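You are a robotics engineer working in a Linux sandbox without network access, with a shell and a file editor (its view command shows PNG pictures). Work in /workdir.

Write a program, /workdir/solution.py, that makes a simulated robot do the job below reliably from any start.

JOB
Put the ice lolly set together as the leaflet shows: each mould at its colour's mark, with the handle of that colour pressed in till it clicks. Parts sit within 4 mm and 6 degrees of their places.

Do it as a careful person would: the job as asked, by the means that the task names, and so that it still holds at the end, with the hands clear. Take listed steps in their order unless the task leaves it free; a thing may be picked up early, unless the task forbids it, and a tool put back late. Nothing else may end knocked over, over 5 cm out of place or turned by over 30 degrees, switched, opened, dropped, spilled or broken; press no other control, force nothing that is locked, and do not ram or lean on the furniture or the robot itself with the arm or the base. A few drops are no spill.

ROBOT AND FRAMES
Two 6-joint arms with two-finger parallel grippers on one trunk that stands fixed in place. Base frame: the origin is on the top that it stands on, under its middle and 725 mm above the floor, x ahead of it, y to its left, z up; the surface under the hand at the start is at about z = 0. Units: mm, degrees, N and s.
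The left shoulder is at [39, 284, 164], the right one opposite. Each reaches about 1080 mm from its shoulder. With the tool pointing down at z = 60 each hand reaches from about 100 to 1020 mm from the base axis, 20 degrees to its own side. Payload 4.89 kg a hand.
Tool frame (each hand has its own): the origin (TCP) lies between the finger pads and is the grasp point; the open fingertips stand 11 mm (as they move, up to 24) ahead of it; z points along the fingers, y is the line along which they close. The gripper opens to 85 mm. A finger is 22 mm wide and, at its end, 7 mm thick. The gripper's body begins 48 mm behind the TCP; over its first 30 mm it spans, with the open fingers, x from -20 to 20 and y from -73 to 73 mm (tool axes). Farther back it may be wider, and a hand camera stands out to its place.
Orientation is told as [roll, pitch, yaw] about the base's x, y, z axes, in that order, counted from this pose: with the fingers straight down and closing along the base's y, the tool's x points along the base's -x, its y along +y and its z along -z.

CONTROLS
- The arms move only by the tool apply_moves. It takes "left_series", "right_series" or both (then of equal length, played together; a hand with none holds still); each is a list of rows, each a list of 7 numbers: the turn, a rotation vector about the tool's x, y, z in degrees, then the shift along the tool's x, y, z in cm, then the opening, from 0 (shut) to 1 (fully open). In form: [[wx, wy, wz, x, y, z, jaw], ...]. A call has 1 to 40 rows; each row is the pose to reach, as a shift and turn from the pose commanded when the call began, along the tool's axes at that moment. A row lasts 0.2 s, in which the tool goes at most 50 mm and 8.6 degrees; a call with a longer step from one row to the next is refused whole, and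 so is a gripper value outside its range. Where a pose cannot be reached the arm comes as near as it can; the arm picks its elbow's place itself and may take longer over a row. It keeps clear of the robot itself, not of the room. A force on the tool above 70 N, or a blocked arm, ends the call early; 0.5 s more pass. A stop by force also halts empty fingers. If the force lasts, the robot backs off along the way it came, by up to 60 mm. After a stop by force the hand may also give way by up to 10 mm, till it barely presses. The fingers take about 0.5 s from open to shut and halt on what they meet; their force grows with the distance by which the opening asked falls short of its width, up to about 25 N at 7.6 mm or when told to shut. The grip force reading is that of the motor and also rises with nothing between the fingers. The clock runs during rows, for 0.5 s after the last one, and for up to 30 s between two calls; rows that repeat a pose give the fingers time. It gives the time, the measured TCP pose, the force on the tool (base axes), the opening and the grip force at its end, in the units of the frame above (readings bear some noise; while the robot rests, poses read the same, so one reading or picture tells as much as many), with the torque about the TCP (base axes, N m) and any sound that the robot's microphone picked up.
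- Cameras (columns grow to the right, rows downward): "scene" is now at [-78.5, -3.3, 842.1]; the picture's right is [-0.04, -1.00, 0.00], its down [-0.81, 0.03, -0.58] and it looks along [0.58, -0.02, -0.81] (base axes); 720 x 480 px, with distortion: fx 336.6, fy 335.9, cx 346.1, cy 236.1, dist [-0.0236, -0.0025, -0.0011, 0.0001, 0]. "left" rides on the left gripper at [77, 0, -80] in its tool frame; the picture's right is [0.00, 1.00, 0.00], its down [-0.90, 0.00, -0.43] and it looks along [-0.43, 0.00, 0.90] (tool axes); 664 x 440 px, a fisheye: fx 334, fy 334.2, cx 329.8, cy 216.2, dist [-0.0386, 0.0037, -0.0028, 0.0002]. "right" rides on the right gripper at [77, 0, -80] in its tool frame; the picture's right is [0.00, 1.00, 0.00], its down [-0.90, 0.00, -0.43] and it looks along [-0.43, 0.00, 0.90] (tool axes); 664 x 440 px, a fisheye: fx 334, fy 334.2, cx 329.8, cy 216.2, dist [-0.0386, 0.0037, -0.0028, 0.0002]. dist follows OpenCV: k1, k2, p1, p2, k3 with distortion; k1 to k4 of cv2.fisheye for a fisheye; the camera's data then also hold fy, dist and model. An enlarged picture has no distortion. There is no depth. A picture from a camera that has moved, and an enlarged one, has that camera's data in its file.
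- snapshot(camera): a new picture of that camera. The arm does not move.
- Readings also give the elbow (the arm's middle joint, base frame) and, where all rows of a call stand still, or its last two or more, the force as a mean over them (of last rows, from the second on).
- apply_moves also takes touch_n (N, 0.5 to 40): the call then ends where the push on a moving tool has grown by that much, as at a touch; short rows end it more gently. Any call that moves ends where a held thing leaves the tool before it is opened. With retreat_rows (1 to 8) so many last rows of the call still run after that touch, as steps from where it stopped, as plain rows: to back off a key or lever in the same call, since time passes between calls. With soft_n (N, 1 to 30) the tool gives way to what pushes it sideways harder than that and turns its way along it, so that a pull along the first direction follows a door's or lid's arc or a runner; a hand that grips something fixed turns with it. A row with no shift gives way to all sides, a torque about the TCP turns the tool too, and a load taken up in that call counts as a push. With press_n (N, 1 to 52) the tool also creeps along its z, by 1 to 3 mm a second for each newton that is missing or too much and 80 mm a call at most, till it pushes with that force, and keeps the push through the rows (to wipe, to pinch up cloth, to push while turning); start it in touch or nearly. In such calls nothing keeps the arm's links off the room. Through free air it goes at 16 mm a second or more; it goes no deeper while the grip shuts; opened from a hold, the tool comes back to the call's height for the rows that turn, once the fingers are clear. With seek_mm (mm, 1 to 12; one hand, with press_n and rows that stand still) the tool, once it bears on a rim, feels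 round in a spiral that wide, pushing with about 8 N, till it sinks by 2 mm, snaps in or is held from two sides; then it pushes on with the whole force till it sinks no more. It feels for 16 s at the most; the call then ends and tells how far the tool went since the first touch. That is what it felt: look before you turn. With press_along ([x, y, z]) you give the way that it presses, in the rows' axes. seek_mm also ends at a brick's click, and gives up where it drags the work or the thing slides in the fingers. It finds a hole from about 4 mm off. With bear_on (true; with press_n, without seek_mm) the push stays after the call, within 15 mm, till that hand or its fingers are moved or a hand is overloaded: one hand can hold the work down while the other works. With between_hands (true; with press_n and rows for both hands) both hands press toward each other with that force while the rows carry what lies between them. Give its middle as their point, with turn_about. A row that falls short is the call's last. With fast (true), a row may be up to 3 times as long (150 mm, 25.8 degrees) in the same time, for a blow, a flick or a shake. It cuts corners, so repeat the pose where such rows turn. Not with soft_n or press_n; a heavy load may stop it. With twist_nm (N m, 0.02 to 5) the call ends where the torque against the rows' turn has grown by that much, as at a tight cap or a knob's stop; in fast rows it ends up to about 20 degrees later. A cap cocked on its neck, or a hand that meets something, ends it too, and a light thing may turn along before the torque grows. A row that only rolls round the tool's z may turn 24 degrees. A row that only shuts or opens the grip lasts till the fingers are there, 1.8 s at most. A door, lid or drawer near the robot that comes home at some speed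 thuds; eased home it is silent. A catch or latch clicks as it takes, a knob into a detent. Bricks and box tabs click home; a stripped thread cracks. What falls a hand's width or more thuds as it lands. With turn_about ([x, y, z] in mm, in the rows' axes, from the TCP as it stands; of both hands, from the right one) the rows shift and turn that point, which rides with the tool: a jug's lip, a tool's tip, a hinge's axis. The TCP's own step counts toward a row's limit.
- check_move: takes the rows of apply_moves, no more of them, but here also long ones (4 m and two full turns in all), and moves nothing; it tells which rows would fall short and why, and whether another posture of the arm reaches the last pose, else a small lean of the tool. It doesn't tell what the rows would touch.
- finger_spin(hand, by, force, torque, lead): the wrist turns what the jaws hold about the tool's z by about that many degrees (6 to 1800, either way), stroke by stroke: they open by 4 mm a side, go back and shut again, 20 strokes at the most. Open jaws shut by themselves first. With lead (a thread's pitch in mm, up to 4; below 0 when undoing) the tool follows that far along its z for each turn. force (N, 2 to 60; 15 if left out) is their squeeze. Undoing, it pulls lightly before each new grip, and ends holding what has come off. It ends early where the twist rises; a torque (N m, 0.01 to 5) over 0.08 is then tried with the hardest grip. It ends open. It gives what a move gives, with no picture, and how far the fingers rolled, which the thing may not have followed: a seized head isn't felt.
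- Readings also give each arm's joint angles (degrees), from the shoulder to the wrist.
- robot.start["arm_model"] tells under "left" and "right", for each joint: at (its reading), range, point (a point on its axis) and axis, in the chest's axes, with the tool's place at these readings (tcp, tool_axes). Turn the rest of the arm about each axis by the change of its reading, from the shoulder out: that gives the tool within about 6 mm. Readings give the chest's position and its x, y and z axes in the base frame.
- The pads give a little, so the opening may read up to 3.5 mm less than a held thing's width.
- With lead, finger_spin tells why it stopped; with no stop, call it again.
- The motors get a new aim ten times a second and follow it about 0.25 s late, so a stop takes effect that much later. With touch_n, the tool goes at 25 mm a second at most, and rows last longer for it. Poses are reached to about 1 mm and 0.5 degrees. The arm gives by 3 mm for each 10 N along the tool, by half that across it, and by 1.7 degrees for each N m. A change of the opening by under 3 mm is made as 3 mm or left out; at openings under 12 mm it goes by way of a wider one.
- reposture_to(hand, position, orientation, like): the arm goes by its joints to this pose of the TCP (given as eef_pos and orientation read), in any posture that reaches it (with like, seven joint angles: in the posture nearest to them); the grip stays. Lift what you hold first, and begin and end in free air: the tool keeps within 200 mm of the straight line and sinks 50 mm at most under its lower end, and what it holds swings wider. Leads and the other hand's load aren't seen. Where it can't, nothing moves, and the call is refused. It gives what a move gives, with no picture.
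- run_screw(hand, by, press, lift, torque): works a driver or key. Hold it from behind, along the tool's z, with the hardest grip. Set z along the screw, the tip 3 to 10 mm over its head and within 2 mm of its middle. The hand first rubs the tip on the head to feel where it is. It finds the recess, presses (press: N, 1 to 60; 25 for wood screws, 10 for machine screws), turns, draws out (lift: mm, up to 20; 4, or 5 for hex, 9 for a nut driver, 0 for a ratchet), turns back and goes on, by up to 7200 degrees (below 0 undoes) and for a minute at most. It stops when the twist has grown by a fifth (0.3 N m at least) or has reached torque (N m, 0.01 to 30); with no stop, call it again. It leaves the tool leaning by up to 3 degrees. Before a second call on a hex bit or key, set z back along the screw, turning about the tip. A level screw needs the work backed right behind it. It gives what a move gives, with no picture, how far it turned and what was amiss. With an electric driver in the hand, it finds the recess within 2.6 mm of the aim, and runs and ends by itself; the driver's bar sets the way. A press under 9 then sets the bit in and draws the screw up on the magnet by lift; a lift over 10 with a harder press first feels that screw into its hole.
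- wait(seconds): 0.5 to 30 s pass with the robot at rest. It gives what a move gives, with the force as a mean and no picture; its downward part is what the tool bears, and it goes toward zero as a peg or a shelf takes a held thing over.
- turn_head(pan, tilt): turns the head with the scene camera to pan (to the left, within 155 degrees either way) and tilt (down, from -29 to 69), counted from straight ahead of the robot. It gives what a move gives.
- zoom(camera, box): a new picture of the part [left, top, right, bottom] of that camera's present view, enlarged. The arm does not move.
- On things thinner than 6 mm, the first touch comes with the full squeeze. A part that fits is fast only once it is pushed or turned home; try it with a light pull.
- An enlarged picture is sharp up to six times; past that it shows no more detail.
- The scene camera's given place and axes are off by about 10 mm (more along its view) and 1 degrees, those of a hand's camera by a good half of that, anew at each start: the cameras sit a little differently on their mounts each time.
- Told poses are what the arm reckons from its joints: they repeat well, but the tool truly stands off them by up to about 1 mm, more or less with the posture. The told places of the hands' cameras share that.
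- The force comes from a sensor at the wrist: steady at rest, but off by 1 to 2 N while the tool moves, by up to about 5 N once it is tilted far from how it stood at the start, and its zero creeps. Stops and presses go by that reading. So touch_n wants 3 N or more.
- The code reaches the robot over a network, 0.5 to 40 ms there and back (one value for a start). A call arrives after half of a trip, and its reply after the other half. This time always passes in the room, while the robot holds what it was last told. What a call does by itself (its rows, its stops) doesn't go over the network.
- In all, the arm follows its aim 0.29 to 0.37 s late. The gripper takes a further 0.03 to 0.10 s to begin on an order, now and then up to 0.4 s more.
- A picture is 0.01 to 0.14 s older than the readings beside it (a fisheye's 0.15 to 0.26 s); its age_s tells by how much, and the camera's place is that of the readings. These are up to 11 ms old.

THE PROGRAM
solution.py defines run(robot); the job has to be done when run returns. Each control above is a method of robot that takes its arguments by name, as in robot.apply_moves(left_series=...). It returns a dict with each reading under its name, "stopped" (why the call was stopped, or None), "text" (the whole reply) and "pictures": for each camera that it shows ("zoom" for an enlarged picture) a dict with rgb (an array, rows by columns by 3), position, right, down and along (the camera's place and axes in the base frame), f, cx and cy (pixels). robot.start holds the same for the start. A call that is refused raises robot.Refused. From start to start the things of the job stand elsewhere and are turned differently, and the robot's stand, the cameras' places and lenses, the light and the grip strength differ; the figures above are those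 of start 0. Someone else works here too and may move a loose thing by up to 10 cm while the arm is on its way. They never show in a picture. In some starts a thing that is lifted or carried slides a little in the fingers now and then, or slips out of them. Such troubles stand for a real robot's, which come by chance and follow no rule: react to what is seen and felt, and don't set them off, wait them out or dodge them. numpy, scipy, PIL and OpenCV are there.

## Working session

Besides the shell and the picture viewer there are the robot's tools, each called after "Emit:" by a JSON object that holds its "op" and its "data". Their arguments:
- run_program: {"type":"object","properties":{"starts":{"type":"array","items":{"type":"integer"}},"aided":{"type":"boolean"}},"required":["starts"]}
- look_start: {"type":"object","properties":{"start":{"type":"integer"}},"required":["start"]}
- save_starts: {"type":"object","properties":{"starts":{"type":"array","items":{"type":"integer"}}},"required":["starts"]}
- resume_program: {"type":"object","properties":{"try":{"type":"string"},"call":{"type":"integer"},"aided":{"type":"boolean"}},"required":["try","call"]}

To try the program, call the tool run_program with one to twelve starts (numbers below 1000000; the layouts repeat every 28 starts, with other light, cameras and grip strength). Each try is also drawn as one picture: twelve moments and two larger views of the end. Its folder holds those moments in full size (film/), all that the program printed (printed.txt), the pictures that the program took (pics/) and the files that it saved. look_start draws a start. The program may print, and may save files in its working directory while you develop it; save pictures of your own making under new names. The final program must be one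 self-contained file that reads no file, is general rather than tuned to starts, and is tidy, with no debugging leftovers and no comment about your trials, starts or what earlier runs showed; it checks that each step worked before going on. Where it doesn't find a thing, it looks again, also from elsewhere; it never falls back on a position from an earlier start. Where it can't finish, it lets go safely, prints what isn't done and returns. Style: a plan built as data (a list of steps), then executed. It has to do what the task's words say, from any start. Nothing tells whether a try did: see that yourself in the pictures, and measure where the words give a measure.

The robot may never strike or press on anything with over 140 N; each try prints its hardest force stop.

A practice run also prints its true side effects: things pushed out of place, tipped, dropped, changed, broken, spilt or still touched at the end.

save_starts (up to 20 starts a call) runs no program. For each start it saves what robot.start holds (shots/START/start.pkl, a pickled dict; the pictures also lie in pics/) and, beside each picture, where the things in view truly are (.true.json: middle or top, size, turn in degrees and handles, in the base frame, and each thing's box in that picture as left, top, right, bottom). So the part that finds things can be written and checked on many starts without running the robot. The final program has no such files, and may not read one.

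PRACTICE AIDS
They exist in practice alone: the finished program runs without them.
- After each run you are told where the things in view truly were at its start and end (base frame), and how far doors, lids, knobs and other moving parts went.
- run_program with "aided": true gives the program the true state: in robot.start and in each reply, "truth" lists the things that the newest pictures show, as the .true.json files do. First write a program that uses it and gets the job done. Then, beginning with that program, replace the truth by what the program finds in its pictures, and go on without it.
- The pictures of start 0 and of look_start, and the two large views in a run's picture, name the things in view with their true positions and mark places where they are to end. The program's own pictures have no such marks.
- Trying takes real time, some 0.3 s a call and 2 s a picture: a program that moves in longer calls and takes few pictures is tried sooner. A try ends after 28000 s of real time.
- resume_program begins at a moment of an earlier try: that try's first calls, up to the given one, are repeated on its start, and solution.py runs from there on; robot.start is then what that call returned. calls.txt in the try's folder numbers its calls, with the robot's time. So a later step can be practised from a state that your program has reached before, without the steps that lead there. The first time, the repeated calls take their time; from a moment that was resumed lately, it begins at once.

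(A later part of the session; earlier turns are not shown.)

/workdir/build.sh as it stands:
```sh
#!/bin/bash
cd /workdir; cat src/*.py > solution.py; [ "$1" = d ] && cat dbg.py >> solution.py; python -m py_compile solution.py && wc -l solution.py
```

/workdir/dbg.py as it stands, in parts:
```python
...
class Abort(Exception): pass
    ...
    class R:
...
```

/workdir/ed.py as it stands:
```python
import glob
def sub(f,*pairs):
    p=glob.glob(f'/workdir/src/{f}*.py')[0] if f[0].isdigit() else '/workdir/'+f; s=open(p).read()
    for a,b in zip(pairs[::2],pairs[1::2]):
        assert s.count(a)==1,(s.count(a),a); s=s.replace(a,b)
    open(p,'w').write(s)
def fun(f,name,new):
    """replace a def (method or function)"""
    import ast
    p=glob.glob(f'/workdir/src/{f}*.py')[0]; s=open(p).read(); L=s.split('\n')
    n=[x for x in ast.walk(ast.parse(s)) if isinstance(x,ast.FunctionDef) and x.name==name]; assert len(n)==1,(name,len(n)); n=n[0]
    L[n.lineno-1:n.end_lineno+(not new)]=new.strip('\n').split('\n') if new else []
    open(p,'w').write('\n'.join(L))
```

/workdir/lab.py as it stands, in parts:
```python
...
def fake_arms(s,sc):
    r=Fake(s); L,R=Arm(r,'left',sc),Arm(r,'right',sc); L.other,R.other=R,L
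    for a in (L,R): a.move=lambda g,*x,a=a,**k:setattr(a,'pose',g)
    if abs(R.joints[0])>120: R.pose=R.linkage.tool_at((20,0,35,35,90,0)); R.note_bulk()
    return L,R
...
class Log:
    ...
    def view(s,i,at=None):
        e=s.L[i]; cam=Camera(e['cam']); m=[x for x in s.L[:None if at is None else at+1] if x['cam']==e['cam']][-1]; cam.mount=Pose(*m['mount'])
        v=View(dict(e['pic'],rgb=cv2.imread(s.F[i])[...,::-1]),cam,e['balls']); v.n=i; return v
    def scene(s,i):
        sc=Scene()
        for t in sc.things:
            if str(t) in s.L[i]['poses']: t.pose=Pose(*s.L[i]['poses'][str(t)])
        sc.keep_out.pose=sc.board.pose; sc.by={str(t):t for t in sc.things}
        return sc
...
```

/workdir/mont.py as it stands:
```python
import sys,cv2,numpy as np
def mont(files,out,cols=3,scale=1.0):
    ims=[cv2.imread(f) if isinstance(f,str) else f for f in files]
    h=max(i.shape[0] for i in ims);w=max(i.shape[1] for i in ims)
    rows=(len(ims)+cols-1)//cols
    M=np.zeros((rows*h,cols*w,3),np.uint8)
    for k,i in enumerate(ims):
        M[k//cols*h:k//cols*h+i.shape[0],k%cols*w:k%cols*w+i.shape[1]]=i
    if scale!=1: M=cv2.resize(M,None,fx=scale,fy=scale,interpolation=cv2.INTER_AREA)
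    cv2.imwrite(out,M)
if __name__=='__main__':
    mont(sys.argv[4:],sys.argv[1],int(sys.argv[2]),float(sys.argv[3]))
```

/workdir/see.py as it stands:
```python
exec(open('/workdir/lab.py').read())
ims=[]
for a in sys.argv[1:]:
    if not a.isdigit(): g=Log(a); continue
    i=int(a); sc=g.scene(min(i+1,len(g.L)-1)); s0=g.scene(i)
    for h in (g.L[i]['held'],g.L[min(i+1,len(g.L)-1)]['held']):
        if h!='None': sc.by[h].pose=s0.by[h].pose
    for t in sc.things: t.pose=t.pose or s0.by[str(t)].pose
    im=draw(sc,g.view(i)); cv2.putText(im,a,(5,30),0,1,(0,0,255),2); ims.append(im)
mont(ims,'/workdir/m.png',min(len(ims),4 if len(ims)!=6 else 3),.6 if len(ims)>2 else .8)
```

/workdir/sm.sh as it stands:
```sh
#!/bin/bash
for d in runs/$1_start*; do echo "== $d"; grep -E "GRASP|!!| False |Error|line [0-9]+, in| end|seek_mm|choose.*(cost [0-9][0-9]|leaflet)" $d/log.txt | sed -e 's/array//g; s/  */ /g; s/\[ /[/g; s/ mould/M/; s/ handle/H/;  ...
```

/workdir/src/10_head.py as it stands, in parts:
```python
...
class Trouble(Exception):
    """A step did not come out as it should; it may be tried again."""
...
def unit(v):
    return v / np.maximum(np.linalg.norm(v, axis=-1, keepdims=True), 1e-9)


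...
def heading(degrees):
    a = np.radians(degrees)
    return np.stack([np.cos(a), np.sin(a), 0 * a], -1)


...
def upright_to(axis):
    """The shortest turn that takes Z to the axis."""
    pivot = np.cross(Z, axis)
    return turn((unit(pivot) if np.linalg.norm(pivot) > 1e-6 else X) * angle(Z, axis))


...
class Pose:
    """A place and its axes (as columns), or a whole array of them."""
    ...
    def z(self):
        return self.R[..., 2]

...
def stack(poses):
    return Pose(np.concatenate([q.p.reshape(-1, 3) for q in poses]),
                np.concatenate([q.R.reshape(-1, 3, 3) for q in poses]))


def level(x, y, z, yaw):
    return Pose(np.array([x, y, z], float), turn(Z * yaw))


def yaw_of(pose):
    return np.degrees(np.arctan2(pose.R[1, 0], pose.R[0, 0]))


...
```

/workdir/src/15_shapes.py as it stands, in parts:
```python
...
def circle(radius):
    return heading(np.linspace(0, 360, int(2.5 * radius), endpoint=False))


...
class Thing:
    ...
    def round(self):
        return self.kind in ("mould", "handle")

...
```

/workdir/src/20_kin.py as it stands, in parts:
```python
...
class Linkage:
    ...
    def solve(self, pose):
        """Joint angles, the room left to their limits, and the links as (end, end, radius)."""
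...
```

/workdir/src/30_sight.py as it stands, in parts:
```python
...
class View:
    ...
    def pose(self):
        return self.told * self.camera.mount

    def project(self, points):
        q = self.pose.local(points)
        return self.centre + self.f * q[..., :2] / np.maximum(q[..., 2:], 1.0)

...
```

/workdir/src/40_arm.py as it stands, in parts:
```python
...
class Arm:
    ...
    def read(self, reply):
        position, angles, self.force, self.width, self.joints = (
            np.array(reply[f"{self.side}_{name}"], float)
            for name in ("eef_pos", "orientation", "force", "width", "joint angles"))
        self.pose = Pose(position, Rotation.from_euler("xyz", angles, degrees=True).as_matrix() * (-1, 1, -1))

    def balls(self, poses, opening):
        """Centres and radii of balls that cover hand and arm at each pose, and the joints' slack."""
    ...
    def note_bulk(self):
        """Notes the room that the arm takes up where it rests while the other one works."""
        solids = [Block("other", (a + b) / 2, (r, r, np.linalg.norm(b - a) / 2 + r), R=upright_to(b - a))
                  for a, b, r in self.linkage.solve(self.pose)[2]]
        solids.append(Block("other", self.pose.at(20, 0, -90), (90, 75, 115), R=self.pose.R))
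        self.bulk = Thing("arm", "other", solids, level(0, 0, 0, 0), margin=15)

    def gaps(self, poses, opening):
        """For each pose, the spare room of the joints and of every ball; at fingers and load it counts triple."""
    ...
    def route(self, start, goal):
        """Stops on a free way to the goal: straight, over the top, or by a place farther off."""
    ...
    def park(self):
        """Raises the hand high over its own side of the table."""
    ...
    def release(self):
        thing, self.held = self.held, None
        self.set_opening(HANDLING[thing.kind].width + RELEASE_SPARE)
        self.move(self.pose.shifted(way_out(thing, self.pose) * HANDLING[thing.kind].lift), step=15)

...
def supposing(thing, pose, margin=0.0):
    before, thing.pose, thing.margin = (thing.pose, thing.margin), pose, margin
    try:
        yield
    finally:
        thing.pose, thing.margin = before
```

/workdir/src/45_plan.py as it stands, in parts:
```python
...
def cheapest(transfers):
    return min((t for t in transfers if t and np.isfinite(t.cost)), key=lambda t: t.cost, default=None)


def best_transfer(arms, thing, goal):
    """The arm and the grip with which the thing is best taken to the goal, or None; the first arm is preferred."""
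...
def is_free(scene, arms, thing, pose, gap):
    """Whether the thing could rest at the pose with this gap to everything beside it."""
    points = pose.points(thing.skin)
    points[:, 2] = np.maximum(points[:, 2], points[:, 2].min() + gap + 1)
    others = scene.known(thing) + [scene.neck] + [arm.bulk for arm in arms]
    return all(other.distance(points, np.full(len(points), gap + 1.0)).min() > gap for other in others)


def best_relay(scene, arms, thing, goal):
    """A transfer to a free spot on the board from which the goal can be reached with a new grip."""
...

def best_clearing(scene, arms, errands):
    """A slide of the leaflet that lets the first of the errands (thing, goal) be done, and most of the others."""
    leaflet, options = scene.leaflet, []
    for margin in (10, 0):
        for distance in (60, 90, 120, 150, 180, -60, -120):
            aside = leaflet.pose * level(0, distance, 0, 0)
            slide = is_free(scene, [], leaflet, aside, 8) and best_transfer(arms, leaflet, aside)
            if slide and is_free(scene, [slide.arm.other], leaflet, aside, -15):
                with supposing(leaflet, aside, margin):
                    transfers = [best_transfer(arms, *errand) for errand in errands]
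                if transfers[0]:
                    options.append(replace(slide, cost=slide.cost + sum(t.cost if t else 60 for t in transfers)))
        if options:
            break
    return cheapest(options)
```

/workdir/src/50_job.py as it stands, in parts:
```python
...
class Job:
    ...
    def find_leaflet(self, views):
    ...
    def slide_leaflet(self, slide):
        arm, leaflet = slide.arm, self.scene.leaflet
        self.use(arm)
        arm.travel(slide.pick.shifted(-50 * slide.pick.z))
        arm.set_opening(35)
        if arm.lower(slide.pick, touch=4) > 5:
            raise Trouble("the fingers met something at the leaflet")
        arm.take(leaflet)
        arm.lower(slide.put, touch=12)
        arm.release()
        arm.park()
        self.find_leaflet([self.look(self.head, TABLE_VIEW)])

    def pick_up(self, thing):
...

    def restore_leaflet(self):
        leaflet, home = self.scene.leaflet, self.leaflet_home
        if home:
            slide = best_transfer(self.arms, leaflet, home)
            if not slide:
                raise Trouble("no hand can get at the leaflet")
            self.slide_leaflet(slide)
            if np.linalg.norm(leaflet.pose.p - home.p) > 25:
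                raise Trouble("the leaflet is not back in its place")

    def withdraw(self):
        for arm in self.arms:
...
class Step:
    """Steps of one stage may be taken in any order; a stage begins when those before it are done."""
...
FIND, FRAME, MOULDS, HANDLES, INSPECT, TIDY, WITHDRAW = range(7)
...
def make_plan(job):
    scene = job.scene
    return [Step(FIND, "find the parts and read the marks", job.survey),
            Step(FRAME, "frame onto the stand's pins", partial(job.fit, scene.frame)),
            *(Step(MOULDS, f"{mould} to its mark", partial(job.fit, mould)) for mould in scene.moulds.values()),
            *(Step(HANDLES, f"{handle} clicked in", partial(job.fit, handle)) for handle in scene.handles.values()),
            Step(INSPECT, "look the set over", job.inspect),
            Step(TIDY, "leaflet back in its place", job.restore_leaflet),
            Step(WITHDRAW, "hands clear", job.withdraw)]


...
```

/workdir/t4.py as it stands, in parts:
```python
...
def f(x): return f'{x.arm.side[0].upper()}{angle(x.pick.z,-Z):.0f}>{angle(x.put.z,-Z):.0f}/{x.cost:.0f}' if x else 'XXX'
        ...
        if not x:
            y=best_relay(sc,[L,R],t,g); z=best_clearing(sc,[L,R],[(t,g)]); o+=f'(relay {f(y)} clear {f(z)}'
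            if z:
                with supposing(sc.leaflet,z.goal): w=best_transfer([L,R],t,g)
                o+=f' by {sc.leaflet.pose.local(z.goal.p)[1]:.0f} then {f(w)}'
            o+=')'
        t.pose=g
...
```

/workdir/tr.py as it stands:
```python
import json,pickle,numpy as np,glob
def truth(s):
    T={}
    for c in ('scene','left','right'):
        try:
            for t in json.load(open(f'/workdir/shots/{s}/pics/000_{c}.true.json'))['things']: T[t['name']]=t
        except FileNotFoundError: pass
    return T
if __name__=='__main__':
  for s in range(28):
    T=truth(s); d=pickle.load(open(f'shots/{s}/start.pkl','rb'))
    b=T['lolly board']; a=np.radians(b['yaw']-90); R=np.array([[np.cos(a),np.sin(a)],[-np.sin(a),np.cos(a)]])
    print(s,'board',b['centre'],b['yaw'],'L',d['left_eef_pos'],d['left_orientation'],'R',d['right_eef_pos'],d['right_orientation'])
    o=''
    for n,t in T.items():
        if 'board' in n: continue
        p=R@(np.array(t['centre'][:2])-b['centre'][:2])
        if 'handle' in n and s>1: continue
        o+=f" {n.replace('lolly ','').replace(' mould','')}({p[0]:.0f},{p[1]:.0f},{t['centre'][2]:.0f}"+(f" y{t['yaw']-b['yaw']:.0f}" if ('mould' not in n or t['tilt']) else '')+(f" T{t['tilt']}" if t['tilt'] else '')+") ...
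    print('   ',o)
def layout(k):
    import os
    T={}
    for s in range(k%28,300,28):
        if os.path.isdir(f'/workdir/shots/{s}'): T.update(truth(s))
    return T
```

View /workdir/shots/26/pics/000_scene.png

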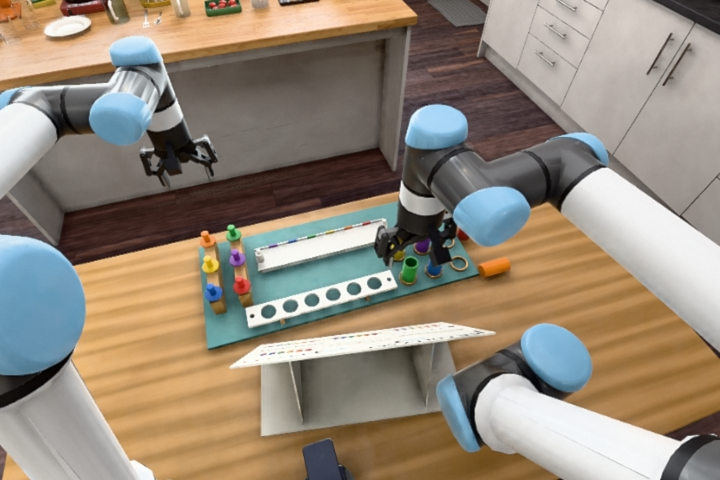

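```bash
cd /workdir && cat > e1.py <<'EOF'
from ed import *
fun('45','best_clearing','''
def best_clearing(scene, arms, errands):
    """A slide of the leaflet that lets the first of the errands (thing, goal) be done, and most of the others."""
    leaflet, slides, options = scene.leaflet, [], []
    for distance in (60, 90, 120, 150, 180, -60, -120):
        places = (leaflet.pose * level(drift, distance, 0, 0) for drift in (0, -8, 8, -16, 16, -24))
        for aside in islice((place for place in places if is_free(scene, [], leaflet, place, 8)), 1):
            slide = best_transfer(arms, leaflet, aside)
            if slide and is_free(scene, [slide.arm.other], leaflet, aside, -15):
                slides.append(slide)
    for margin in (10, 0):
        for slide in slides:
            with supposing(leaflet, slide.goal, margin):
                transfers = [best_transfer(arms, *errand) for errand in errands]
            if transfers[0]:
                options.append(replace(slide, cost=slide.cost + sum(t.cost if t else 60 for t in transfers)))
        if options:
            break
    return cheapest(options)
''')
sub('t4.py',"y=best_relay(sc,[L,R],t,g); z=best_clearing(sc,[L,R],[(t,g)]);","z=best_clearing(sc,[L,R],[(t,g)]); y=not z and best_relay(sc,[L,R],t,g);","""then {f(w)}'
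""","""then {f(w)}'; sc.leaflet.pose=z.goal
""")
EOF
python e1.py; (timeout 560 python t4.py 26 $(seq 0 2 24) > o1.txt & timeout 560 python t4.py $(seq 1 2 27) > o2.txt; wait; cat o1.txt o2.txt)
```

```text
26/1 gap 27 rm:XXX(relay XXX clear L36>36/13 by 150 then R0>0/4) om_:L30>60/27 pm:R0>0/5 19s
26/-1 gap 27 rm:XXX(relay XXX clear L36>36/13 by 150 then R0>0/4) om_:R60>30/18 pm:R0>0/5 15s
0/1 gap 31 rm:L30>30/12 pm:L15>15/8 7s
2/1 gap 9 rm:L30>30/13 om:L15>15/7 3s
4/1 gap 87 rm:R0>0/4 om:R0>0/8 pm:R0>0/4 1s
6/1 gap 66 rm:XXX(relay XXX clear L31>31/14 by 120 then R0>0/4) om:R0>0/5 ym:R0>0/5 bm:R0>0/5 pm:R0>0/4 rh:R0>0/9 17s
8/1 gap 64 rm_:XXX(relay XXX clear L36>36/48 by 120 then R0>90/39) oh:L15>15/8 19s
8/-1 gap 64 rm_:XXX(relay XXX clear L36>36/26 by 120 then R60>30/17) oh:L15>15/8 20s
10/1 gap 5 rm:R45>45/24 om:XXX(relay XXX clear L41>41/14 by 150 then R0>0/4) pm:R0>0/4 26s
12/1 gap 18 rm:R15>15/11 pm:R0>0/4 3s
14/1 gap 16 rm_:XXX(relay XXX clear L31>31/45 by 120 then R0>90/37) om:R0>0/5 pm:R0>0/4 oh:R30>30/16 yh:R15>15/11 gh:R15>15/12 bh:R0>0/9 ph:R0>0/9 18s
14/-1 gap 16 rm_:XXX(relay XXX clear L31>31/25 by 120 then R60>30/18) om:R0>0/5 pm:R0>0/4 oh:R30>30/16 yh:R15>15/11 gh:R15>15/12 bh:R0>0/9 ph:R0>0/9 25s
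16/1 gap 50 rm:L30>30/13 om:L15>15/7 pm:R0>0/5 5s
18/1 gap 17 rm:L15>15/7 om:L15>15/6 5s
20/1 gap 32 rm:L15>15/7 om:L15>15/7 7s
22/1 gap 11 rm:R0>0/10 om_:R60>30/19 5s
22/-1 gap 11 rm:R0>0/10 om_:L30>60/29 4s
24/1 gap 0 om:L15>15/6 4s
1/1 gap 15 rm_:XXX(relay L30>30/63 clear XXX) om:L15>15/6 17s
1/-1 gap 15 rm_:L30>60/28 om:L15>15/6 3s
3/1 gap 27 rm:L15>15/7 pm:R0>0/8 3s
5/1 gap 40 rm:L15>15/6 om:L30>30/9 5s
7/1 gap 13 rm:L15>15/6 om:L30>30/9 5s
9/1 gap 20 rm_:XXX(relay XXX clear L31>31/32 by 60 then R30>60/26) om:R0>0/5 pm:R0>0/4 oh:L15>15/10 gh:L15>15/7 11s
9/-1 gap 20 rm_:XXX(relay XXX clear L31>31/23 by 60 then R60>30/17) om:R0>0/5 pm:R0>0/4 oh:L15>15/10 gh:L15>15/7 12s
11/1 gap 43 rm:L15>15/7 om:L15>15/7 5s
13/1 gap 41 rm:L45>45/12 om:L45>45/17 bm:L15>15/7 pm:L15>15/7 10s
15/1 gap 56 rm_:XXX(relay XXX clear L36>36/27 by 120 then R60>30/17) 29s
15/-1 gap 56 rm_:XXX(relay XXX clear L48>48/34 by -60 then L30>60/22) 17s
17/1 gap 8 rm:L15>15/6 om_:XXX(relay L30>60/27 clear XXX) 19s
17/-1 gap 8 rm:L15>15/6 om_:XXX(relay L30>30/57 clear XXX) 25s
19/1 gap 9 rm:L15>15/8 om:L30>30/9 4s
21/1 gap 17 rm:L45>45/16 om:L45>45/13 bm:L15>15/6 pm:L15>15/7 7s
23/1 gap 28 rm_:XXX(relay XXX clear L31>31/36 by 60 then R30>60/30) om:R0>0/5 ym:R0>0/5 bm:R0>0/4 pm:R0>0/4 rh:R0>0/9 oh:R0>0/11 gh:R0>0/9 9s
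23/-1 gap 28 rm_:XXX(relay XXX clear L31>31/24 by 60 then R60>30/18) om:R0>0/5 ym:R0>0/5 bm:R0>0/4 pm:R0>0/4 rh:R0>0/9 oh:R0>0/11 gh:R0>0/9 19s
25/1 gap 39 rm:XXX(relay XXX clear L36>36/11 by 90 then R0>0/4) om:R0>0/5 pm:R0>0/4 10s
27/1 gap 14 rm:L15>15/10 2s
```

```bash
cd /workdir && cat > e1.py <<'EOF'
from ed import *
fun('50','restore_leaflet','''
    def restore_leaflet(self):
        leaflet, home = self.scene.leaflet, self.leaflet_home
        if home and np.linalg.norm(leaflet.pose.p - home.p) > 25:
            slide = best_transfer(self.arms, leaflet, home)
            if not slide:
                raise Trouble("no hand can get at the leaflet")
            self.slide_leaflet(slide)
            if np.linalg.norm(leaflet.pose.p - home.p) > 25:
                raise Trouble("the leaflet is not back in its place")
''')
sub('50','''            *(Step(HANDLES,''','''            Step(HANDLES, "leaflet back from where the moulds needed it", job.restore_leaflet),
            *(Step(HANDLES,''','''        arm.release()
        arm.park()
        self.find_leaflet(''','''        arm.release()
        leaflet.pose = level(*leaflet.pose.p[:2], 0, yaw_of(leaflet.pose))
        arm.park()
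        self.find_leaflet(''')
EOF
python e1.py; ./build.sh d
```

```text
1624 solution.py
```

Emit:
{"op": "run_program", "data": {"starts": [14,15,26,10], "aided": true}}

```text
start 14: the program ran to its end; ended at 652 s after 337 calls; force stops 0; side effects: none; picture: runs/019_start14/film.png
truly, at the start (base frame, mm): lolly frame middle [390.0, 10.0, 30.0], turned 90.0 degrees; red lolly mould middle [443.0, -441.0, 17.0], turned 0.0 degrees; orange lolly mould middle [390.0, -350.0, 48.0], turned 90.0 degrees; yellow lolly mould middle [465.0, -210.0, 48.0], turned 90.0 degrees; green lolly mould middle [390.0, -210.0, 48.0], turned 90.0 degrees; blue lolly mould middle [390.0, -280.0, 48.0], turned 90.0 degrees; purple lolly mould middle [465.0, -280.0, 48.0], turned 90.0 degrees; red lolly handle middle [450.0, 185.0, 64.0], turned 90.0 degrees; orange lolly handle middle [610.0, 250.0, 64.0], turned 90.0 degrees; yellow lolly handle middle [530.0, 250.0, 64.0], turned 90.0 degrees; green lolly handle middle [610.0, 185.0, 64.0], turned 90.0 degrees; blue lolly handle middle [450.0, 250.0, 64.0], turned 90.0 degrees; purple lolly handle middle [530.0, 185.0, 64.0], turned 90.0 degrees; lolly stand middle [550.0, -35.0, 39.0], turned 90.0 degrees; lolly board middle [500.0, -50.0, 33.0], turned 90.0 degrees; lolly leaflet middle [168.0, -92.0, 133.0], turned 90.0 degrees
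truly, at the end (base frame, mm): lolly frame middle [551.0, -35.0, 56.0], turned 90.0 degrees; red lolly mould middle [550.0, -166.0, 58.0], turned 15.0 degrees; orange lolly mould middle [550.0, -112.0, 58.0], turned 120.0 degrees; yellow lolly mould middle [552.0, -61.0, 58.0], turned 105.0 degrees; green lolly mould middle [552.0, -11.0, 58.0], turned 105.0 degrees; blue lolly mould middle [551.0, 42.0, 58.0], turned 120.0 degrees; purple lolly mould middle [551.0, 94.0, 58.0], turned 120.0 degrees; red lolly handle middle [550.0, -166.0, 86.0], turned 60.0 degrees; orange lolly handle middle [550.0, -112.0, 86.0], turned 60.0 degrees; yellow lolly handle middle [552.0, -61.0, 86.0], turned 61.0 degrees; green lolly handle middle [552.0, -11.0, 86.0], turned 75.0 degrees; blue lolly handle middle [551.0, 42.0, 86.0], turned 72.0 degrees; purple lolly handle middle [551.0, 94.0, 86.0], turned 74.0 degrees
The lolly set is put together.

start 15: the program ran to its end; ended at 685 s after 362 calls; force stops 0; side effects: none; picture: runs/019_start15/film.png
truly, at the start (base frame, mm): lolly frame middle [390.0, 10.0, 30.0], turned 90.0 degrees; red lolly mould middle [508.0, -462.0, 18.0], turned -175.0 degrees; orange lolly mould middle [390.0, -350.0, 48.0], turned 90.0 degrees; yellow lolly mould middle [465.0, -210.0, 48.0], turned 90.0 degrees; green lolly mould middle [390.0, -210.0, 48.0], turned 90.0 degrees; blue lolly mould middle [390.0, -280.0, 48.0], turned 90.0 degrees; purple lolly mould middle [465.0, -280.0, 48.0], turned 90.0 degrees; red lolly handle middle [450.0, 185.0, 64.0], turned 90.0 degrees; orange lolly handle middle [610.0, 250.0, 64.0], turned 90.0 degrees; yellow lolly handle middle [530.0, 250.0, 64.0], turned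 90.0 degrees; green lolly handle middle [610.0, 185.0, 64.0], turned 90.0 degrees; blue lolly handle middle [450.0, 250.0, 64.0], turned 90.0 degrees; purple lolly handle middle [530.0, 185.0, 64.0], turned 90.0 degrees; lolly leaflet middle [182.0, -128.0, 133.0], turned 91.0 degrees; lolly board middle [500.0, -50.0, 33.0], turned 90.0 degrees; lolly stand middle [550.0, -35.0, 39.0], turned 90.0 degrees
truly, at the end (base frame, mm): lolly frame middle [551.0, -36.0, 56.0], turned 90.0 degrees; red lolly mould middle [552.0, -165.0, 58.0], turned -145.0 degrees; orange lolly mould middle [550.0, -113.0, 58.0], turned 105.0 degrees; yellow lolly mould middle [551.0, -61.0, 58.0], turned 90.0 degrees; green lolly mould middle [551.0, -11.0, 58.0], turned 141.0 degrees; blue lolly mould middle [551.0, 42.0, 58.0], turned 120.0 degrees; purple lolly mould middle [550.0, 95.0, 58.0], turned 113.0 degrees; red lolly handle middle [552.0, -165.0, 86.0], turned 60.0 degrees; orange lolly handle middle [550.0, -113.0, 86.0], turned 60.0 degrees; yellow lolly handle middle [551.0, -61.0, 86.0], turned 60.0 degrees; green lolly handle middle [551.0, -11.0, 86.0], turned 75.0 degrees; blue lolly handle middle [551.0, 42.0, 86.0], turned 75.0 degrees; purple lolly handle middle [550.0, 95.0, 86.0], turned 75.0 degrees
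green mould to its mark: the green mould slipped out of the fingers
green mould to its mark: the green mould slipped out of the fingers
The lolly set is put together.

start 26: the program ran to its end; ended at 670 s after 339 calls; force stops 0; side effects: none; picture: runs/019_start26/film.png
truly, at the start (base frame, mm): lolly frame middle [390.0, -90.0, 30.0], turned 90.0 degrees; red lolly mould middle [480.0, -513.0, 36.0], turned -37.0 degrees; orange lolly mould middle [353.0, -530.0, 18.0], turned 0.0 degrees; yellow lolly mould middle [465.0, -310.0, 48.0], turned 90.0 degrees; green lolly mould middle [390.0, -310.0, 48.0], turned 90.0 degrees; blue lolly mould middle [390.0, -380.0, 48.0], turned 90.0 degrees; purple lolly mould middle [465.0, -380.0, 48.0], turned 90.0 degrees; red lolly handle middle [450.0, 85.0, 64.0], turned 90.0 degrees; orange lolly handle middle [610.0, 150.0, 64.0], turned 90.0 degrees; yellow lolly handle middle [530.0, 150.0, 64.0], turned 90.0 degrees; green lolly handle middle [610.0, 85.0, 64.0], turned 90.0 degrees; blue lolly handle middle [450.0, 150.0, 64.0], turned 90.0 degrees; purple lolly handle middle [530.0, 85.0, 64.0], turned 90.0 degrees; lolly leaflet middle [198.0, -118.0, 133.0], turned 81.0 degrees; lolly board middle [500.0, -150.0, 33.0], turned 90.0 degrees; lolly stand middle [550.0, -135.0, 39.0], turned 90.0 degrees
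truly, at the end (base frame, mm): lolly frame middle [550.0, -135.0, 56.0], turned 90.0 degrees; red lolly mould middle [551.0, -265.0, 58.0], turned -11.0 degrees; orange lolly mould middle [551.0, -214.0, 58.0], turned 121.0 degrees; yellow lolly mould middle [551.0, -160.0, 58.0], turned 91.0 degrees; green lolly mould middle [550.0, -110.0, 58.0], turned 105.0 degrees; blue lolly mould middle [550.0, -58.0, 58.0], turned 120.0 degrees; purple lolly mould middle [550.0, -5.0, 58.0], turned 135.0 degrees; red lolly handle middle [551.0, -265.0, 86.0], turned 75.0 degrees; orange lolly handle middle [551.0, -214.0, 86.0], turned 60.0 degrees; yellow lolly handle middle [551.0, -160.0, 86.0], turned 60.0 degrees; green lolly handle middle [550.0, -110.0, 86.0], turned 75.0 degrees; blue lolly handle middle [550.0, -58.0, 86.0], turned 74.0 degrees; purple lolly handle middle [550.0, -5.0, 86.0], turned 90.0 degrees
The lolly set is put together.

start 10: the program ran to its end; ended at 595 s after 311 calls; force stops 0; side effects: none; picture: runs/019_start10/film.png
truly, at the start (base frame, mm): lolly frame middle [390.0, -90.0, 30.0], turned 90.0 degrees; red lolly mould middle [513.0, -485.0, 48.0], turned 142.0 degrees; orange lolly mould middle [430.0, -541.0, 36.0], turned 93.0 degrees; yellow lolly mould middle [465.0, -310.0, 48.0], turned 90.0 degrees; green lolly mould middle [390.0, -310.0, 48.0], turned 90.0 degrees; blue lolly mould middle [390.0, -380.0, 48.0], turned 90.0 degrees; purple lolly mould middle [465.0, -380.0, 48.0], turned 90.0 degrees; red lolly handle middle [450.0, 85.0, 64.0], turned 90.0 degrees; orange lolly handle middle [610.0, 150.0, 64.0], turned 90.0 degrees; yellow lolly handle middle [530.0, 150.0, 64.0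], turned 90.0 degrees; green lolly handle middle [610.0, 85.0, 64.0], turned 90.0 degrees; blue lolly handle middle [450.0, 150.0, 64.0], turned 90.0 degrees; purple lolly handle middle [530.0, 85.0, 64.0], turned 90.0 degrees; lolly board middle [500.0, -150.0, 33.0], turned 90.0 degrees; lolly stand middle [550.0, -135.0, 39.0], turned 90.0 degrees; lolly leaflet middle [229.0, -141.0, 133.0], turned 89.0 degrees
truly, at the end (base frame, mm): lolly frame middle [551.0, -134.0, 56.0], turned 90.0 degrees; red lolly mould middle [550.0, -264.0, 58.0], turned 156.0 degrees; orange lolly mould middle [551.0, -212.0, 58.0], turned 136.0 degrees; yellow lolly mould middle [550.0, -161.0, 58.0], turned 105.0 degrees; green lolly mould middle [550.0, -108.0, 58.0], turned 121.0 degrees; blue lolly mould middle [552.0, -56.0, 58.0], turned 135.0 degrees; purple lolly mould middle [550.0, -5.0, 58.0], turned 135.0 degrees; red lolly handle middle [550.0, -264.0, 86.0], turned 75.0 degrees; orange lolly handle middle [551.0, -212.0, 86.0], turned 60.0 degrees; yellow lolly handle middle [550.0, -161.0, 86.0], turned 60.0 degrees; green lolly handle middle [550.0, -108.0, 86.0], turned 75.0 degrees; blue lolly handle middle [552.0, -56.0, 86.0], turned 75.0 degrees; purple lolly handle middle [550.0, -5.0, 86.0], turned 89.0 degrees
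The lolly set is put together.
```

```bash
cd /workdir; ./sm.sh 019
```

```text
== runs/019_start10
 110 == choose redM right 45>45 cost 24 [550.9 -264. 58. ]
 317 r seek [-2.0, 0.1, -32.8]
 669 end
== runs/019_start14
 40 # find_part [0, 1, 2, 3, 4, 5] False redM: None true ([443.0, -441.0, 17.0], 90)
 82 # identify [7, 6] False redM: None true ([443.0, -441.0, 17.0], 90)
 195 == choose redM right 60>30 cost 18 [549.5 -164.1 58. ]
 319 r seek [-0.2, 0.9, -33.6]
 427 r seek [0.6, -0.1, -33.8]
 450 GRASP purpleM  [-0.7 -0.2 -3.2] 0 seen [0. 0. 0.] 0.0
 718 end
== runs/019_start15
 39 # comes_to_rest [0, 1, 2, 3, 4, 5] False 0.80 redM: err [-0.3 -4.9 -6.4] tilt 89.2/90
 177 == choose redM right 60>30 cost 18 [549.9 -164.3 58. ]
 234 !! MOVED leaflet [174.0, -9.0, 133.0] [184.0, -9.0, 133.0] 0
 343 !! lose __init__ greenM: err [0.4 1. 95.5] tilt 0.1/0
 343 !! TROUBLE the greenM slipped out of the fingers
 356 # identify [41, 40] False greenM: None true ([391.0, -210.0, 48.0], 0)
 372 !! lose __init__ greenM: err [111.3 119.5 102. ] tilt 0.6/0
 372 !! TROUBLE the greenM slipped out of the fingers
 377 # identify [46, 45] False greenM: None true ([453.0, -142.0, 48.0], 0)
 377 # comes_to_rest [46, 45] False 0.88 greenM: err [-0.3 -2.5 -5.3] tilt 0.6/0
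 760 end
== runs/019_start26
 177 # comes_to_rest [19] False 0.86 redM: err [2. -0.9 -0.7] tilt 2.9/0
 217 r seek [-1.6, 1.5, -34.9]
 241 == choose orangeM right 60>30 cost 15 [551.1 -214.4 58. ]
 334 r seek [2.3, -2.2, -3.1]
 342 GRASP orangeM  [-2.5 -0.4 -1.8] 1 seen [-2.1 0. -0.7] 2.1
 368 r seek [-1.3, 0.5, -32.7]
 531 r seek [-0.7, 3.2, -34.7]
 794 end
```

```bash
cd /workdir && awk '$1>=150 && $1<=236' runs/019_start15/log.txt | sed -e 's/array//g; s/  */ /g; s/\[ /[/g' | cut -c1-210; python see.py 019_start14 1 5 6 7 8
```

```text
 152 l travel [97.2 65.2 304.8] d [0.9 -0.2 -0. ] tilt 35 q [77 -32 132 128 113 -23] F [1. 0. 1.5] w 62.4 
 153 l travel [97.2 65.2 304.8] d [-0.1 0.7 -0. ] tilt 35 q [78 -32 132 128 113 -23] F [1.4 0. 1.4] w 62.4 
 154 l set_opening [97.1 65.9 304.8] d [-0.1 0. 0. ] tilt 35 q [78 -32 132 128 113 -22] F [1.3 0.1 1.5] w 35.6 
 156 l lower [120.9 48.4 264.1] d [-0. -0.3 0.6] tilt 36 q [74 -27 136 139 111 -27] F [0.9 0.1 1.6] w 35.6 {'touch_n': 4} 
 157 l set_opening [120.9 48.1 264.7] d [0. 0. 0.5] tilt 36 q [74 -27 136 139 111 -27] F [1.7 0. 3.2] w 3.2 
 166 l lower [119.6 168.4 264.1] d [-0. -0.7 1.7] tilt 36 q [59 -57 145 121 103 -40] F [1.7 -3. 7.9] w 3.2 {'touch_n': 12} 
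 167 l set_opening [119.6 167.7 265.8] d [-0.1 0.4 0.4] tilt 36 q [59 -58 145 121 103 -40] F [1.1 0. 1.3] w 14.8 
 168 l release [95.9 185.2 306.8] d [0.4 0.3 -2.5] tilt 36 q [66 -59 139 112 107 -34] F [1.2 0. 1. ] w 14.8 
 171 l travel [118.2 130.1 479.3] d [0.7 -0.8 -0.4] tilt 20 q [58 -36 101 84 97 32] F [0.4 0.5 0.6] w 14.8 
 173 l travel [440. 350.9 638.2] d [-0.1 1.1 0.5] tilt 0 q [-10 0 42 42 90 -34] F [-0.1 0.4 0. ] w 14.8 
 174 pic 17 scene slide_leaflet
 174 # find_leaflet [17] True 0.95 leaflet: err [-10.2 117.6] tilt 0.0/0 yaw -1.43
 177 == choose red mould right 60>30 cost 18 [549.9 -164.3 58. ]
 179 r travel [575.4 -34.1 174.4] d [-0. -1.2 -0.3] tilt 0 q [25 23 88 110 90 25] F [-0.3 0. -0.6] w 85.2 
 181 pic 18 right look_at
 183 r travel [537.3 -112.1 174.4] d [-0.1 0.4 -0.4] tilt 0 q [19 13 102 115 90 -101] F [0.4 1. -1.3] w 85.2 
 184 pic 19 right look_at
 186 r travel [524.6 -74.1 174.4] d [-0.2 0.2 -0.4] tilt 0 q [23 14 100 114 90 -157] F [0.3 0. -0.2] w 85.2 
 186 pic 20 right look_at
 189 # cal right [-7.8 5.6 -1.1] [0.36, 0.29, 0.44] board: err [0.5 1.4] tilt 0.0/0 yaw 0.35 0.71 stand: err [0. 0.9] tilt 0.0/0 yaw 0.00 0.77 frame: err [-0.2 0.7 -0. ] tilt 0.0/0 yaw 0.03 0.90 orange mould: e
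 191 r travel [501.8 69.7 111.8] d [0.4 -0.2 0.1] tilt 0 q [36 28 90 118 90 -144] F [0.4 0.3 -0.7] w 85.2 
 192 pic 21 right look_at
 194 r travel [559.9 96.3 124.6] d [0.2 -0.1 0.2] tilt 20 q [34 28 96 144 86 -24] F [1.2 -0.1 -0.7] w 85.2 
 195 pic 22 right look_at
 197 # cal right [-8.8 4.9 -0.2] [0.22, 0.44, 0.46] stand: err [0.7 0.2] tilt 0.0/0 yaw 0.16 0.84 frame: err [0.3 0.4 -0. ] tilt 0.0/0 yaw 0.17 1.00 orange mould: err [0.9 -0.6 0. ] tilt 0.0/0 0.87 yellow mould
 200 r travel [454.9 -210. 242.7] d [0.2 -0.5 -0. ] tilt 39 q [-12 -16 126 108 52 -4] F [2. -0.3 -2. ] w 85.2 
 203 r travel [510.8 -503.4 101.2] d [-1. -1.1 1.7] tilt 60 q [-46 24 106 76 57 22] F [1.7 -0.4 -2.6] w 85.2 
 203 r set_opening [509.8 -504.5 102.9] d [0. 0.1 -0.3] tilt 60 q [-46 24 106 76 57 22] F [1.6 -0.6 -2.6] w 85.2 
 204 pic 23 right pick_up
 204 # follow_part [23] True 0.91 red mould: err [-0.4 -0.3 -1.9] tilt 89.5/90
 207 r travel [484.4 -514.7 121.8] d [0.3 0.7 0.1] tilt 40 q [-54 -5 138 126 51 -64] F [3. 0.1 -1.2] w 85.2 
 208 pic 24 right look_at
 210 r travel [507.6 -510.3 126.4] d [-0.6 -0.1 0.1] tilt 40 q [-44 11 113 94 62 -142] F [1.2 -0.6 -1.7] w 85.2 
 211 pic 25 right look_at
 211 # comes_to_rest [23, 24, 25] True 0.87 red mould: err [-0.3 -0.7 -0.6] tilt 90.0/90
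 211 # mouth 0.14 red mould: err [-0.3 -0.7 -0.6] tilt 90.0/90
 214 r set_opening [507. -510.4 126.5] d [0. -0.1 0. ] tilt 40 q [-44 11 113 94 62 -142] F [1.1 -0.6 -1.6] w 55.2 
 217 r travel [511.1 -503.7 72.4] d [0.1 -0.4 -0.6] tilt 60 q [-46 27 106 80 57 22] F [1.6 -1. -1.9] w 55.2 
 219 r lower [511.1 -503.7 24.4] d [-0.3 -0.1 0.5] tilt 60 q [-46 32 108 86 57 22] F [1.4 -0.6 -2.1] w 55.2 {'touch_n': 6} 
 221 r set_opening [510.8 -503.8 24.9] d [0. -0.1 0.1] tilt 60 q [-46 32 108 86 57 22] F [1.7 -1. -2. ] w 35.2 
 224 r pick_up [510.8 -503.9 121. ] d [0.7 0.3 -0.1] tilt 60 q [-46 22 104 73 57 22] F [1.6 -0.2 -3. ] w 35.2 
 230 r travel [483.5 -388.4 288.5] d [-0.2 0.6 -0.1] tilt 35 q [-35 -19 119 94 55 4] F [2. -0.6 -1.7] w 35.2 
 233 r travel [567.9 -164.3 195.1] d [0.7 -0.3 -0.9] tilt 30 q [17 6 121 155 98 14] F [1. 0.1 -0.5] w 35.2 
 234 !! MOVED lolly leaflet [174.0, -9.0, 133.0] [184.0, -9.0, 133.0] 0
 234 pic 26 right check_grasp
 234 # check_grasp [26] True 0.84 red mould: err [0.4 0.4 1.1] tilt 0.3/0
 234 grasp red mould true slide [1. -0.4 1.5] 0 seen [0. 0. 0.] 0.0
 234 # seat [26] True 0.87 stand: err [1.1 -0.1] tilt 0.0/0 yaw 0.06
 236 r travel [542.6 -165.1 190.3] d [0.1 -0.5 0.5] tilt 30 q [18 3 124 156 99 15] F [1.9 0.7 -0.5] w 35.2 
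```

View /workdir/m.png

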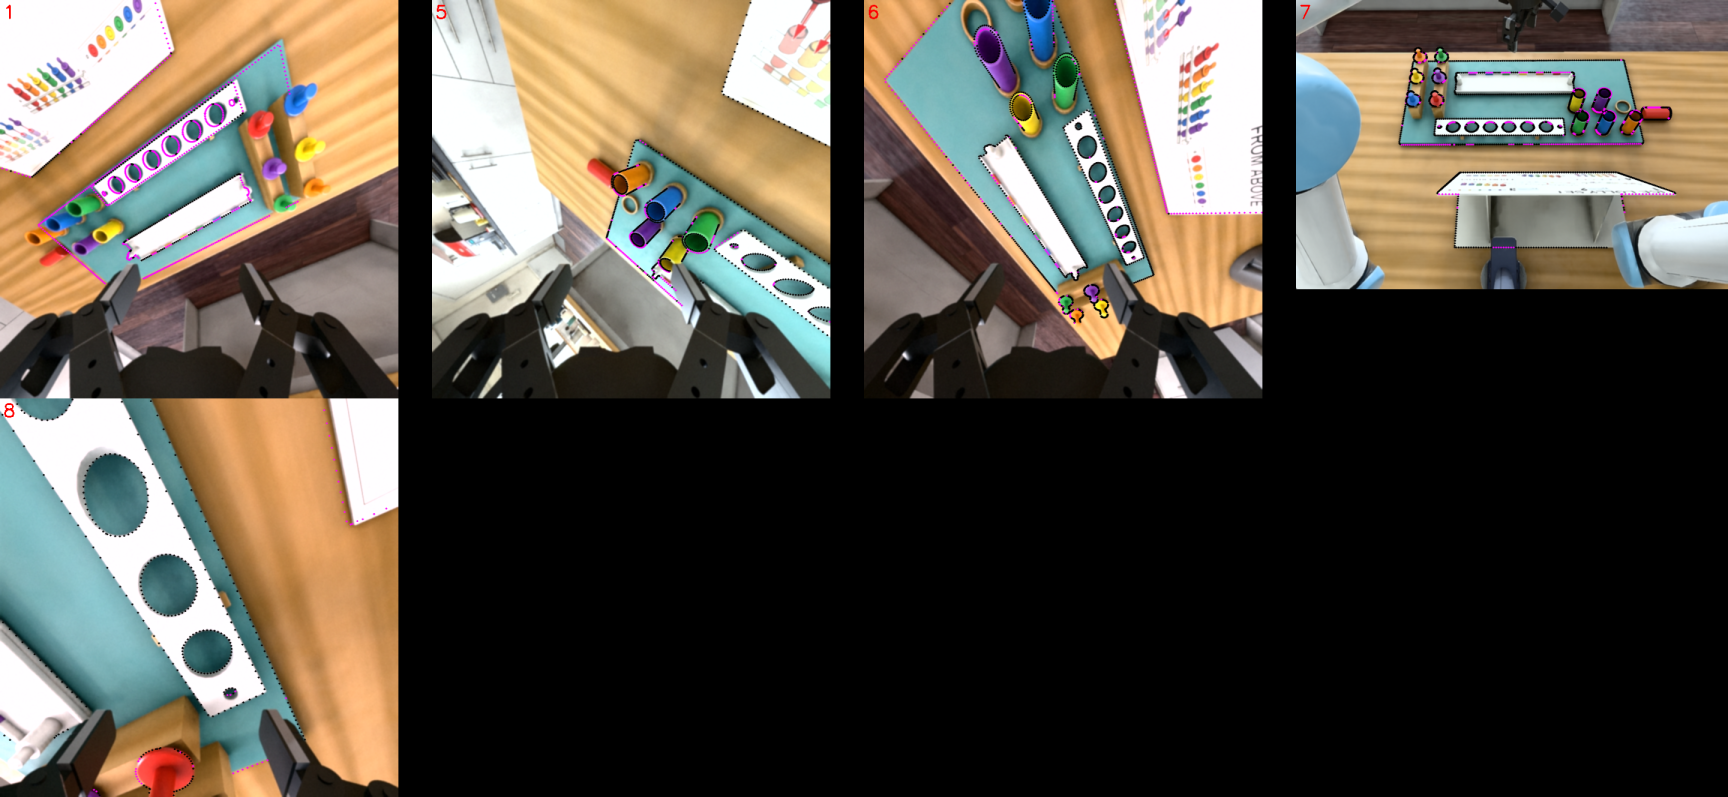

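```bash
cd /workdir && cat > t14.py <<'EOF'
exec(open('/workdir/lab.py').read())
for n in sys.argv[1:]:
    g=Log(n); last=None
    for i,e in enumerate(g.L):
        q=e['truth'].get('lolly leaflet'); P=e['poses'].get('leaflet')
        k=q and (q['centre'][:2],q['yaw'],P and (P[0][:2].round().tolist(),round(yaw_of(Pose(*P))+90)))
        if k!=last: print(n,i,e['tag'],k)
        last=k
EOF
python t14.py 019_start15 019_start14 019_start26 019_start10 018_start14; cat > t12.py <<'EOF'
exec(open('/workdir/lab.py').read())
g=Log('019_start15'); sc=g.scene(22); L,R=fake_arms(15,sc); L.pose=Pose(*g.L[22]['tool']['left'][:2]); L.note_bulk(); print(R.linkage.base)
a,b=[Pose(*g.L[k]['tool']['right'][:2]) for k in (22,23)]
st=[a]+R.route(a,b); ln=stack(list(map(R.linkage.line,st,st[1:]))); G=R.gaps(ln,85); J=R.linkage.solve(ln)[0]
for k in range(0,len(ln),3): print(J[k][:3],G[k].min().round(),G[k].argmin())
EOF
python t12.py
```

```text
019_start15 0 survey ([182.0, -128.0], 91.0, None)
019_start15 1 look_at ([182.0, -128.0], 91.0, ([182.0, -138.0], 90))
019_start15 2 look_at ([182.0, -128.0], 91.0, ([179.0, -127.0], 90))
019_start15 6 look_at ([182.0, -128.0], 91.0, ([179.0, -131.0], 91))
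019_start15 17 slide_leaflet ([182.0, -128.0], 91.0, ([176.0, -12.0], 91))
019_start15 18 look_at ([174.0, -9.0], 90.0, ([172.0, -10.0], 90))
019_start15 26 check_grasp ([184.0, -9.0], 92.0, ([172.0, -10.0], 90))
019_start15 40 look_at ([184.0, -9.0], 92.0, ([182.0, -10.0], 92))
019_start15 59 slide_leaflet ([184.0, -9.0], 92.0, ([177.0, -129.0], 90))
019_start15 60 catch_up ([184.0, -9.0], 92.0, ([172.0, -131.0], 90))
019_start15 61 pick_up ([175.0, -130.0], 90.0, ([172.0, -131.0], 90))
019_start14 0 survey ([168.0, -92.0], 90.0, None)
019_start14 1 look_at ([168.0, -92.0], 90.0, ([183.0, -100.0], 90))
019_start14 2 look_at ([168.0, -92.0], 90.0, ([167.0, -99.0], 90))
019_start14 6 look_at ([168.0, -92.0], 90.0, ([167.0, -93.0], 90))
019_start14 20 slide_leaflet ([168.0, -92.0], 90.0, ([169.0, 30.0], 90))
019_start14 21 look_at ([163.0, 27.0], 89.0, ([162.0, 27.0], 89))
019_start14 53 slide_leaflet ([163.0, 27.0], 89.0, ([170.0, -91.0], 90))
019_start14 54 catch_up ([163.0, 27.0], 89.0, ([165.0, -94.0], 90))
019_start14 55 pick_up ([165.0, -93.0], 90.0, ([165.0, -94.0], 90))
019_start26 0 survey ([198.0, -118.0], 81.0, None)
019_start26 1 look_at ([198.0, -118.0], 81.0, ([212.0, -136.0], 81))
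019_start26 2 look_at ([198.0, -118.0], 81.0, ([207.0, -117.0], 81))
019_start26 6 look_at ([198.0, -118.0], 81.0, ([195.0, -118.0], 80))
019_start26 13 slide_leaflet ([198.0, -118.0], 81.0, ([215.0, 31.0], 80))
019_start26 14 look_at ([210.0, 31.0], 79.0, ([209.0, 31.0], 79))
019_start26 54 slide_leaflet ([210.0, 31.0], 79.0, ([196.0, -118.0], 80))
019_start26 55 catch_up ([210.0, 31.0], 79.0, ([192.0, -119.0], 80))
019_start26 56 pick_up ([194.0, -119.0], 80.0, ([192.0, -119.0], 80))
019_start10 0 survey ([229.0, -141.0], 89.0, None)
019_start10 1 look_at ([229.0, -141.0], 89.0, ([248.0, -126.0], 89))
019_start10 2 look_at ([229.0, -141.0], 89.0, ([228.0, -149.0], 89))
019_start10 6 look_at ([229.0, -141.0], 89.0, ([228.0, -142.0], 89))
019_start10 22 slide_leaflet ([229.0, -141.0], 89.0, ([232.0, 12.0], 89))
019_start10 23 pick_up ([229.0, -141.0], 89.0, ([226.0, 7.0], 88))
019_start10 24 check_grasp ([226.0, 8.0], 88.0, ([226.0, 7.0], 88))
019_start10 42 slide_leaflet ([226.0, 8.0], 88.0, ([227.0, -139.0], 89))
019_start10 43 catch_up ([226.0, 8.0], 88.0, ([226.0, -140.0], 89))
019_start10 44 pick_up ([226.0, -140.0], 89.0, ([226.0, -140.0], 89))
018_start14 0 survey ([168.0, -92.0], 90.0, None)
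018_start14 1 look_at ([168.0, -92.0], 90.0, ([183.0, -99.0], 90))
018_start14 2 look_at ([168.0, -92.0], 90.0, ([167.0, -99.0], 90))
018_start14 5 look_at ([168.0, -92.0], 90.0, ([167.0, -91.0], 90))
018_start14 21 slide_leaflet ([168.0, -92.0], 90.0, ([165.0, 0.0], 90))
018_start14 22 look_at ([164.0, -3.0], 90.0, ([164.0, -3.0], 90))
018_start14 30 look_at ([169.0, -2.0], 91.0, ([164.0, -3.0], 90))
[  59.9 -420.   163.9]
[32.9 26.9 97.6] 15.0 16
[ 29.8  22.2 103.1] 15.0 16
[ 26.4  17.5 108.2] 15.0 16
[ 22.6  12.8 112.8] 15.0 16
[ 18.4   8.  116.8] 15.0 16
[ 13.7   3.2 120.2] 15.0 16
[  8.6  -1.6 123. ] 15.0 16
[  3.   -6.3 125. ] 13.0 50
[ -3.  -10.7 126.1] 6.0 50
[ -9.3 -14.7 126.2] -0.0 50
[-15.4 -14.8 126.4] -2.0 51
[-20.8 -12.5 126.2] 1.0 35
[-25.7  -9.2 125.5] 2.0 71
[-30.1  -5.3 124.1] 2.0 71
[-33.9  -0.7 122.1] 5.0 71
[-37.3   4.2 119.6] 8.0 71
[-40.2   9.4 116.5] 12.0 71
[-42.7  14.7 112.9] 15.0 16
[-45.   20.1 108.8] 15.0 16
```

```bash
cd /workdir && cat > t12.py <<'EOF'
exec(open('/workdir/lab.py').read())
ims=[]
for n,i in (('019_start15',17),('019_start14',7),('019_start26',0),('019_start10',0)):
    g=Log(n); sc=g.scene(i); L,R=fake_arms(15,sc); v=g.view(i); z=2.5
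    im=cv2.resize((v.rgb[...,::-1]*255).astype(np.uint8),None,fx=z,fy=z,interpolation=cv2.INTER_CUBIC)
    P=Pose(*g.L[i]['tool']['right'][:2]); c,r,_=R.balls(P,85); J=R.linkage.solve(P)[0]
    for k in [35-1,36,40,48,49,50,51,70,71,72,73]:
        s=unit(c[k]-v.pose.p); ring=c[k]+circle(30)@upright_to(s).T*r[k]
        cv2.polylines(im,[(v.project(ring)*z).astype(np.int32)],1,(0,0,255),1)
    inward=heading(J[0]+90)
    for d,rr in((200,58),):
        ring=R.linkage.base+d*inward+circle(30)@upright_to(inward).T*rr
        cv2.polylines(im,[(v.project(ring)*z).astype(np.int32)],1,(0,160,0),1)
    h,w=im.shape[:2]; ims.append(im[h-450:,w-750:]); print(J,len(r))
cv2.imwrite('m.png',np.vstack([np.hstack(ims[:2]),np.hstack(ims[2:])]))
EOF
python t12.py
```

```text
[ 10.1  -0.1  42.1  42.2  90.  -19.7] 98
[  9.2 -10.   51.9  42.   90.   -9.2] 98
[  8.1 -33.3 125.9  92.5  90.   -8. ] 98
[-15.8  -0.9  97.4  96.5  90.   15.8] 98
```

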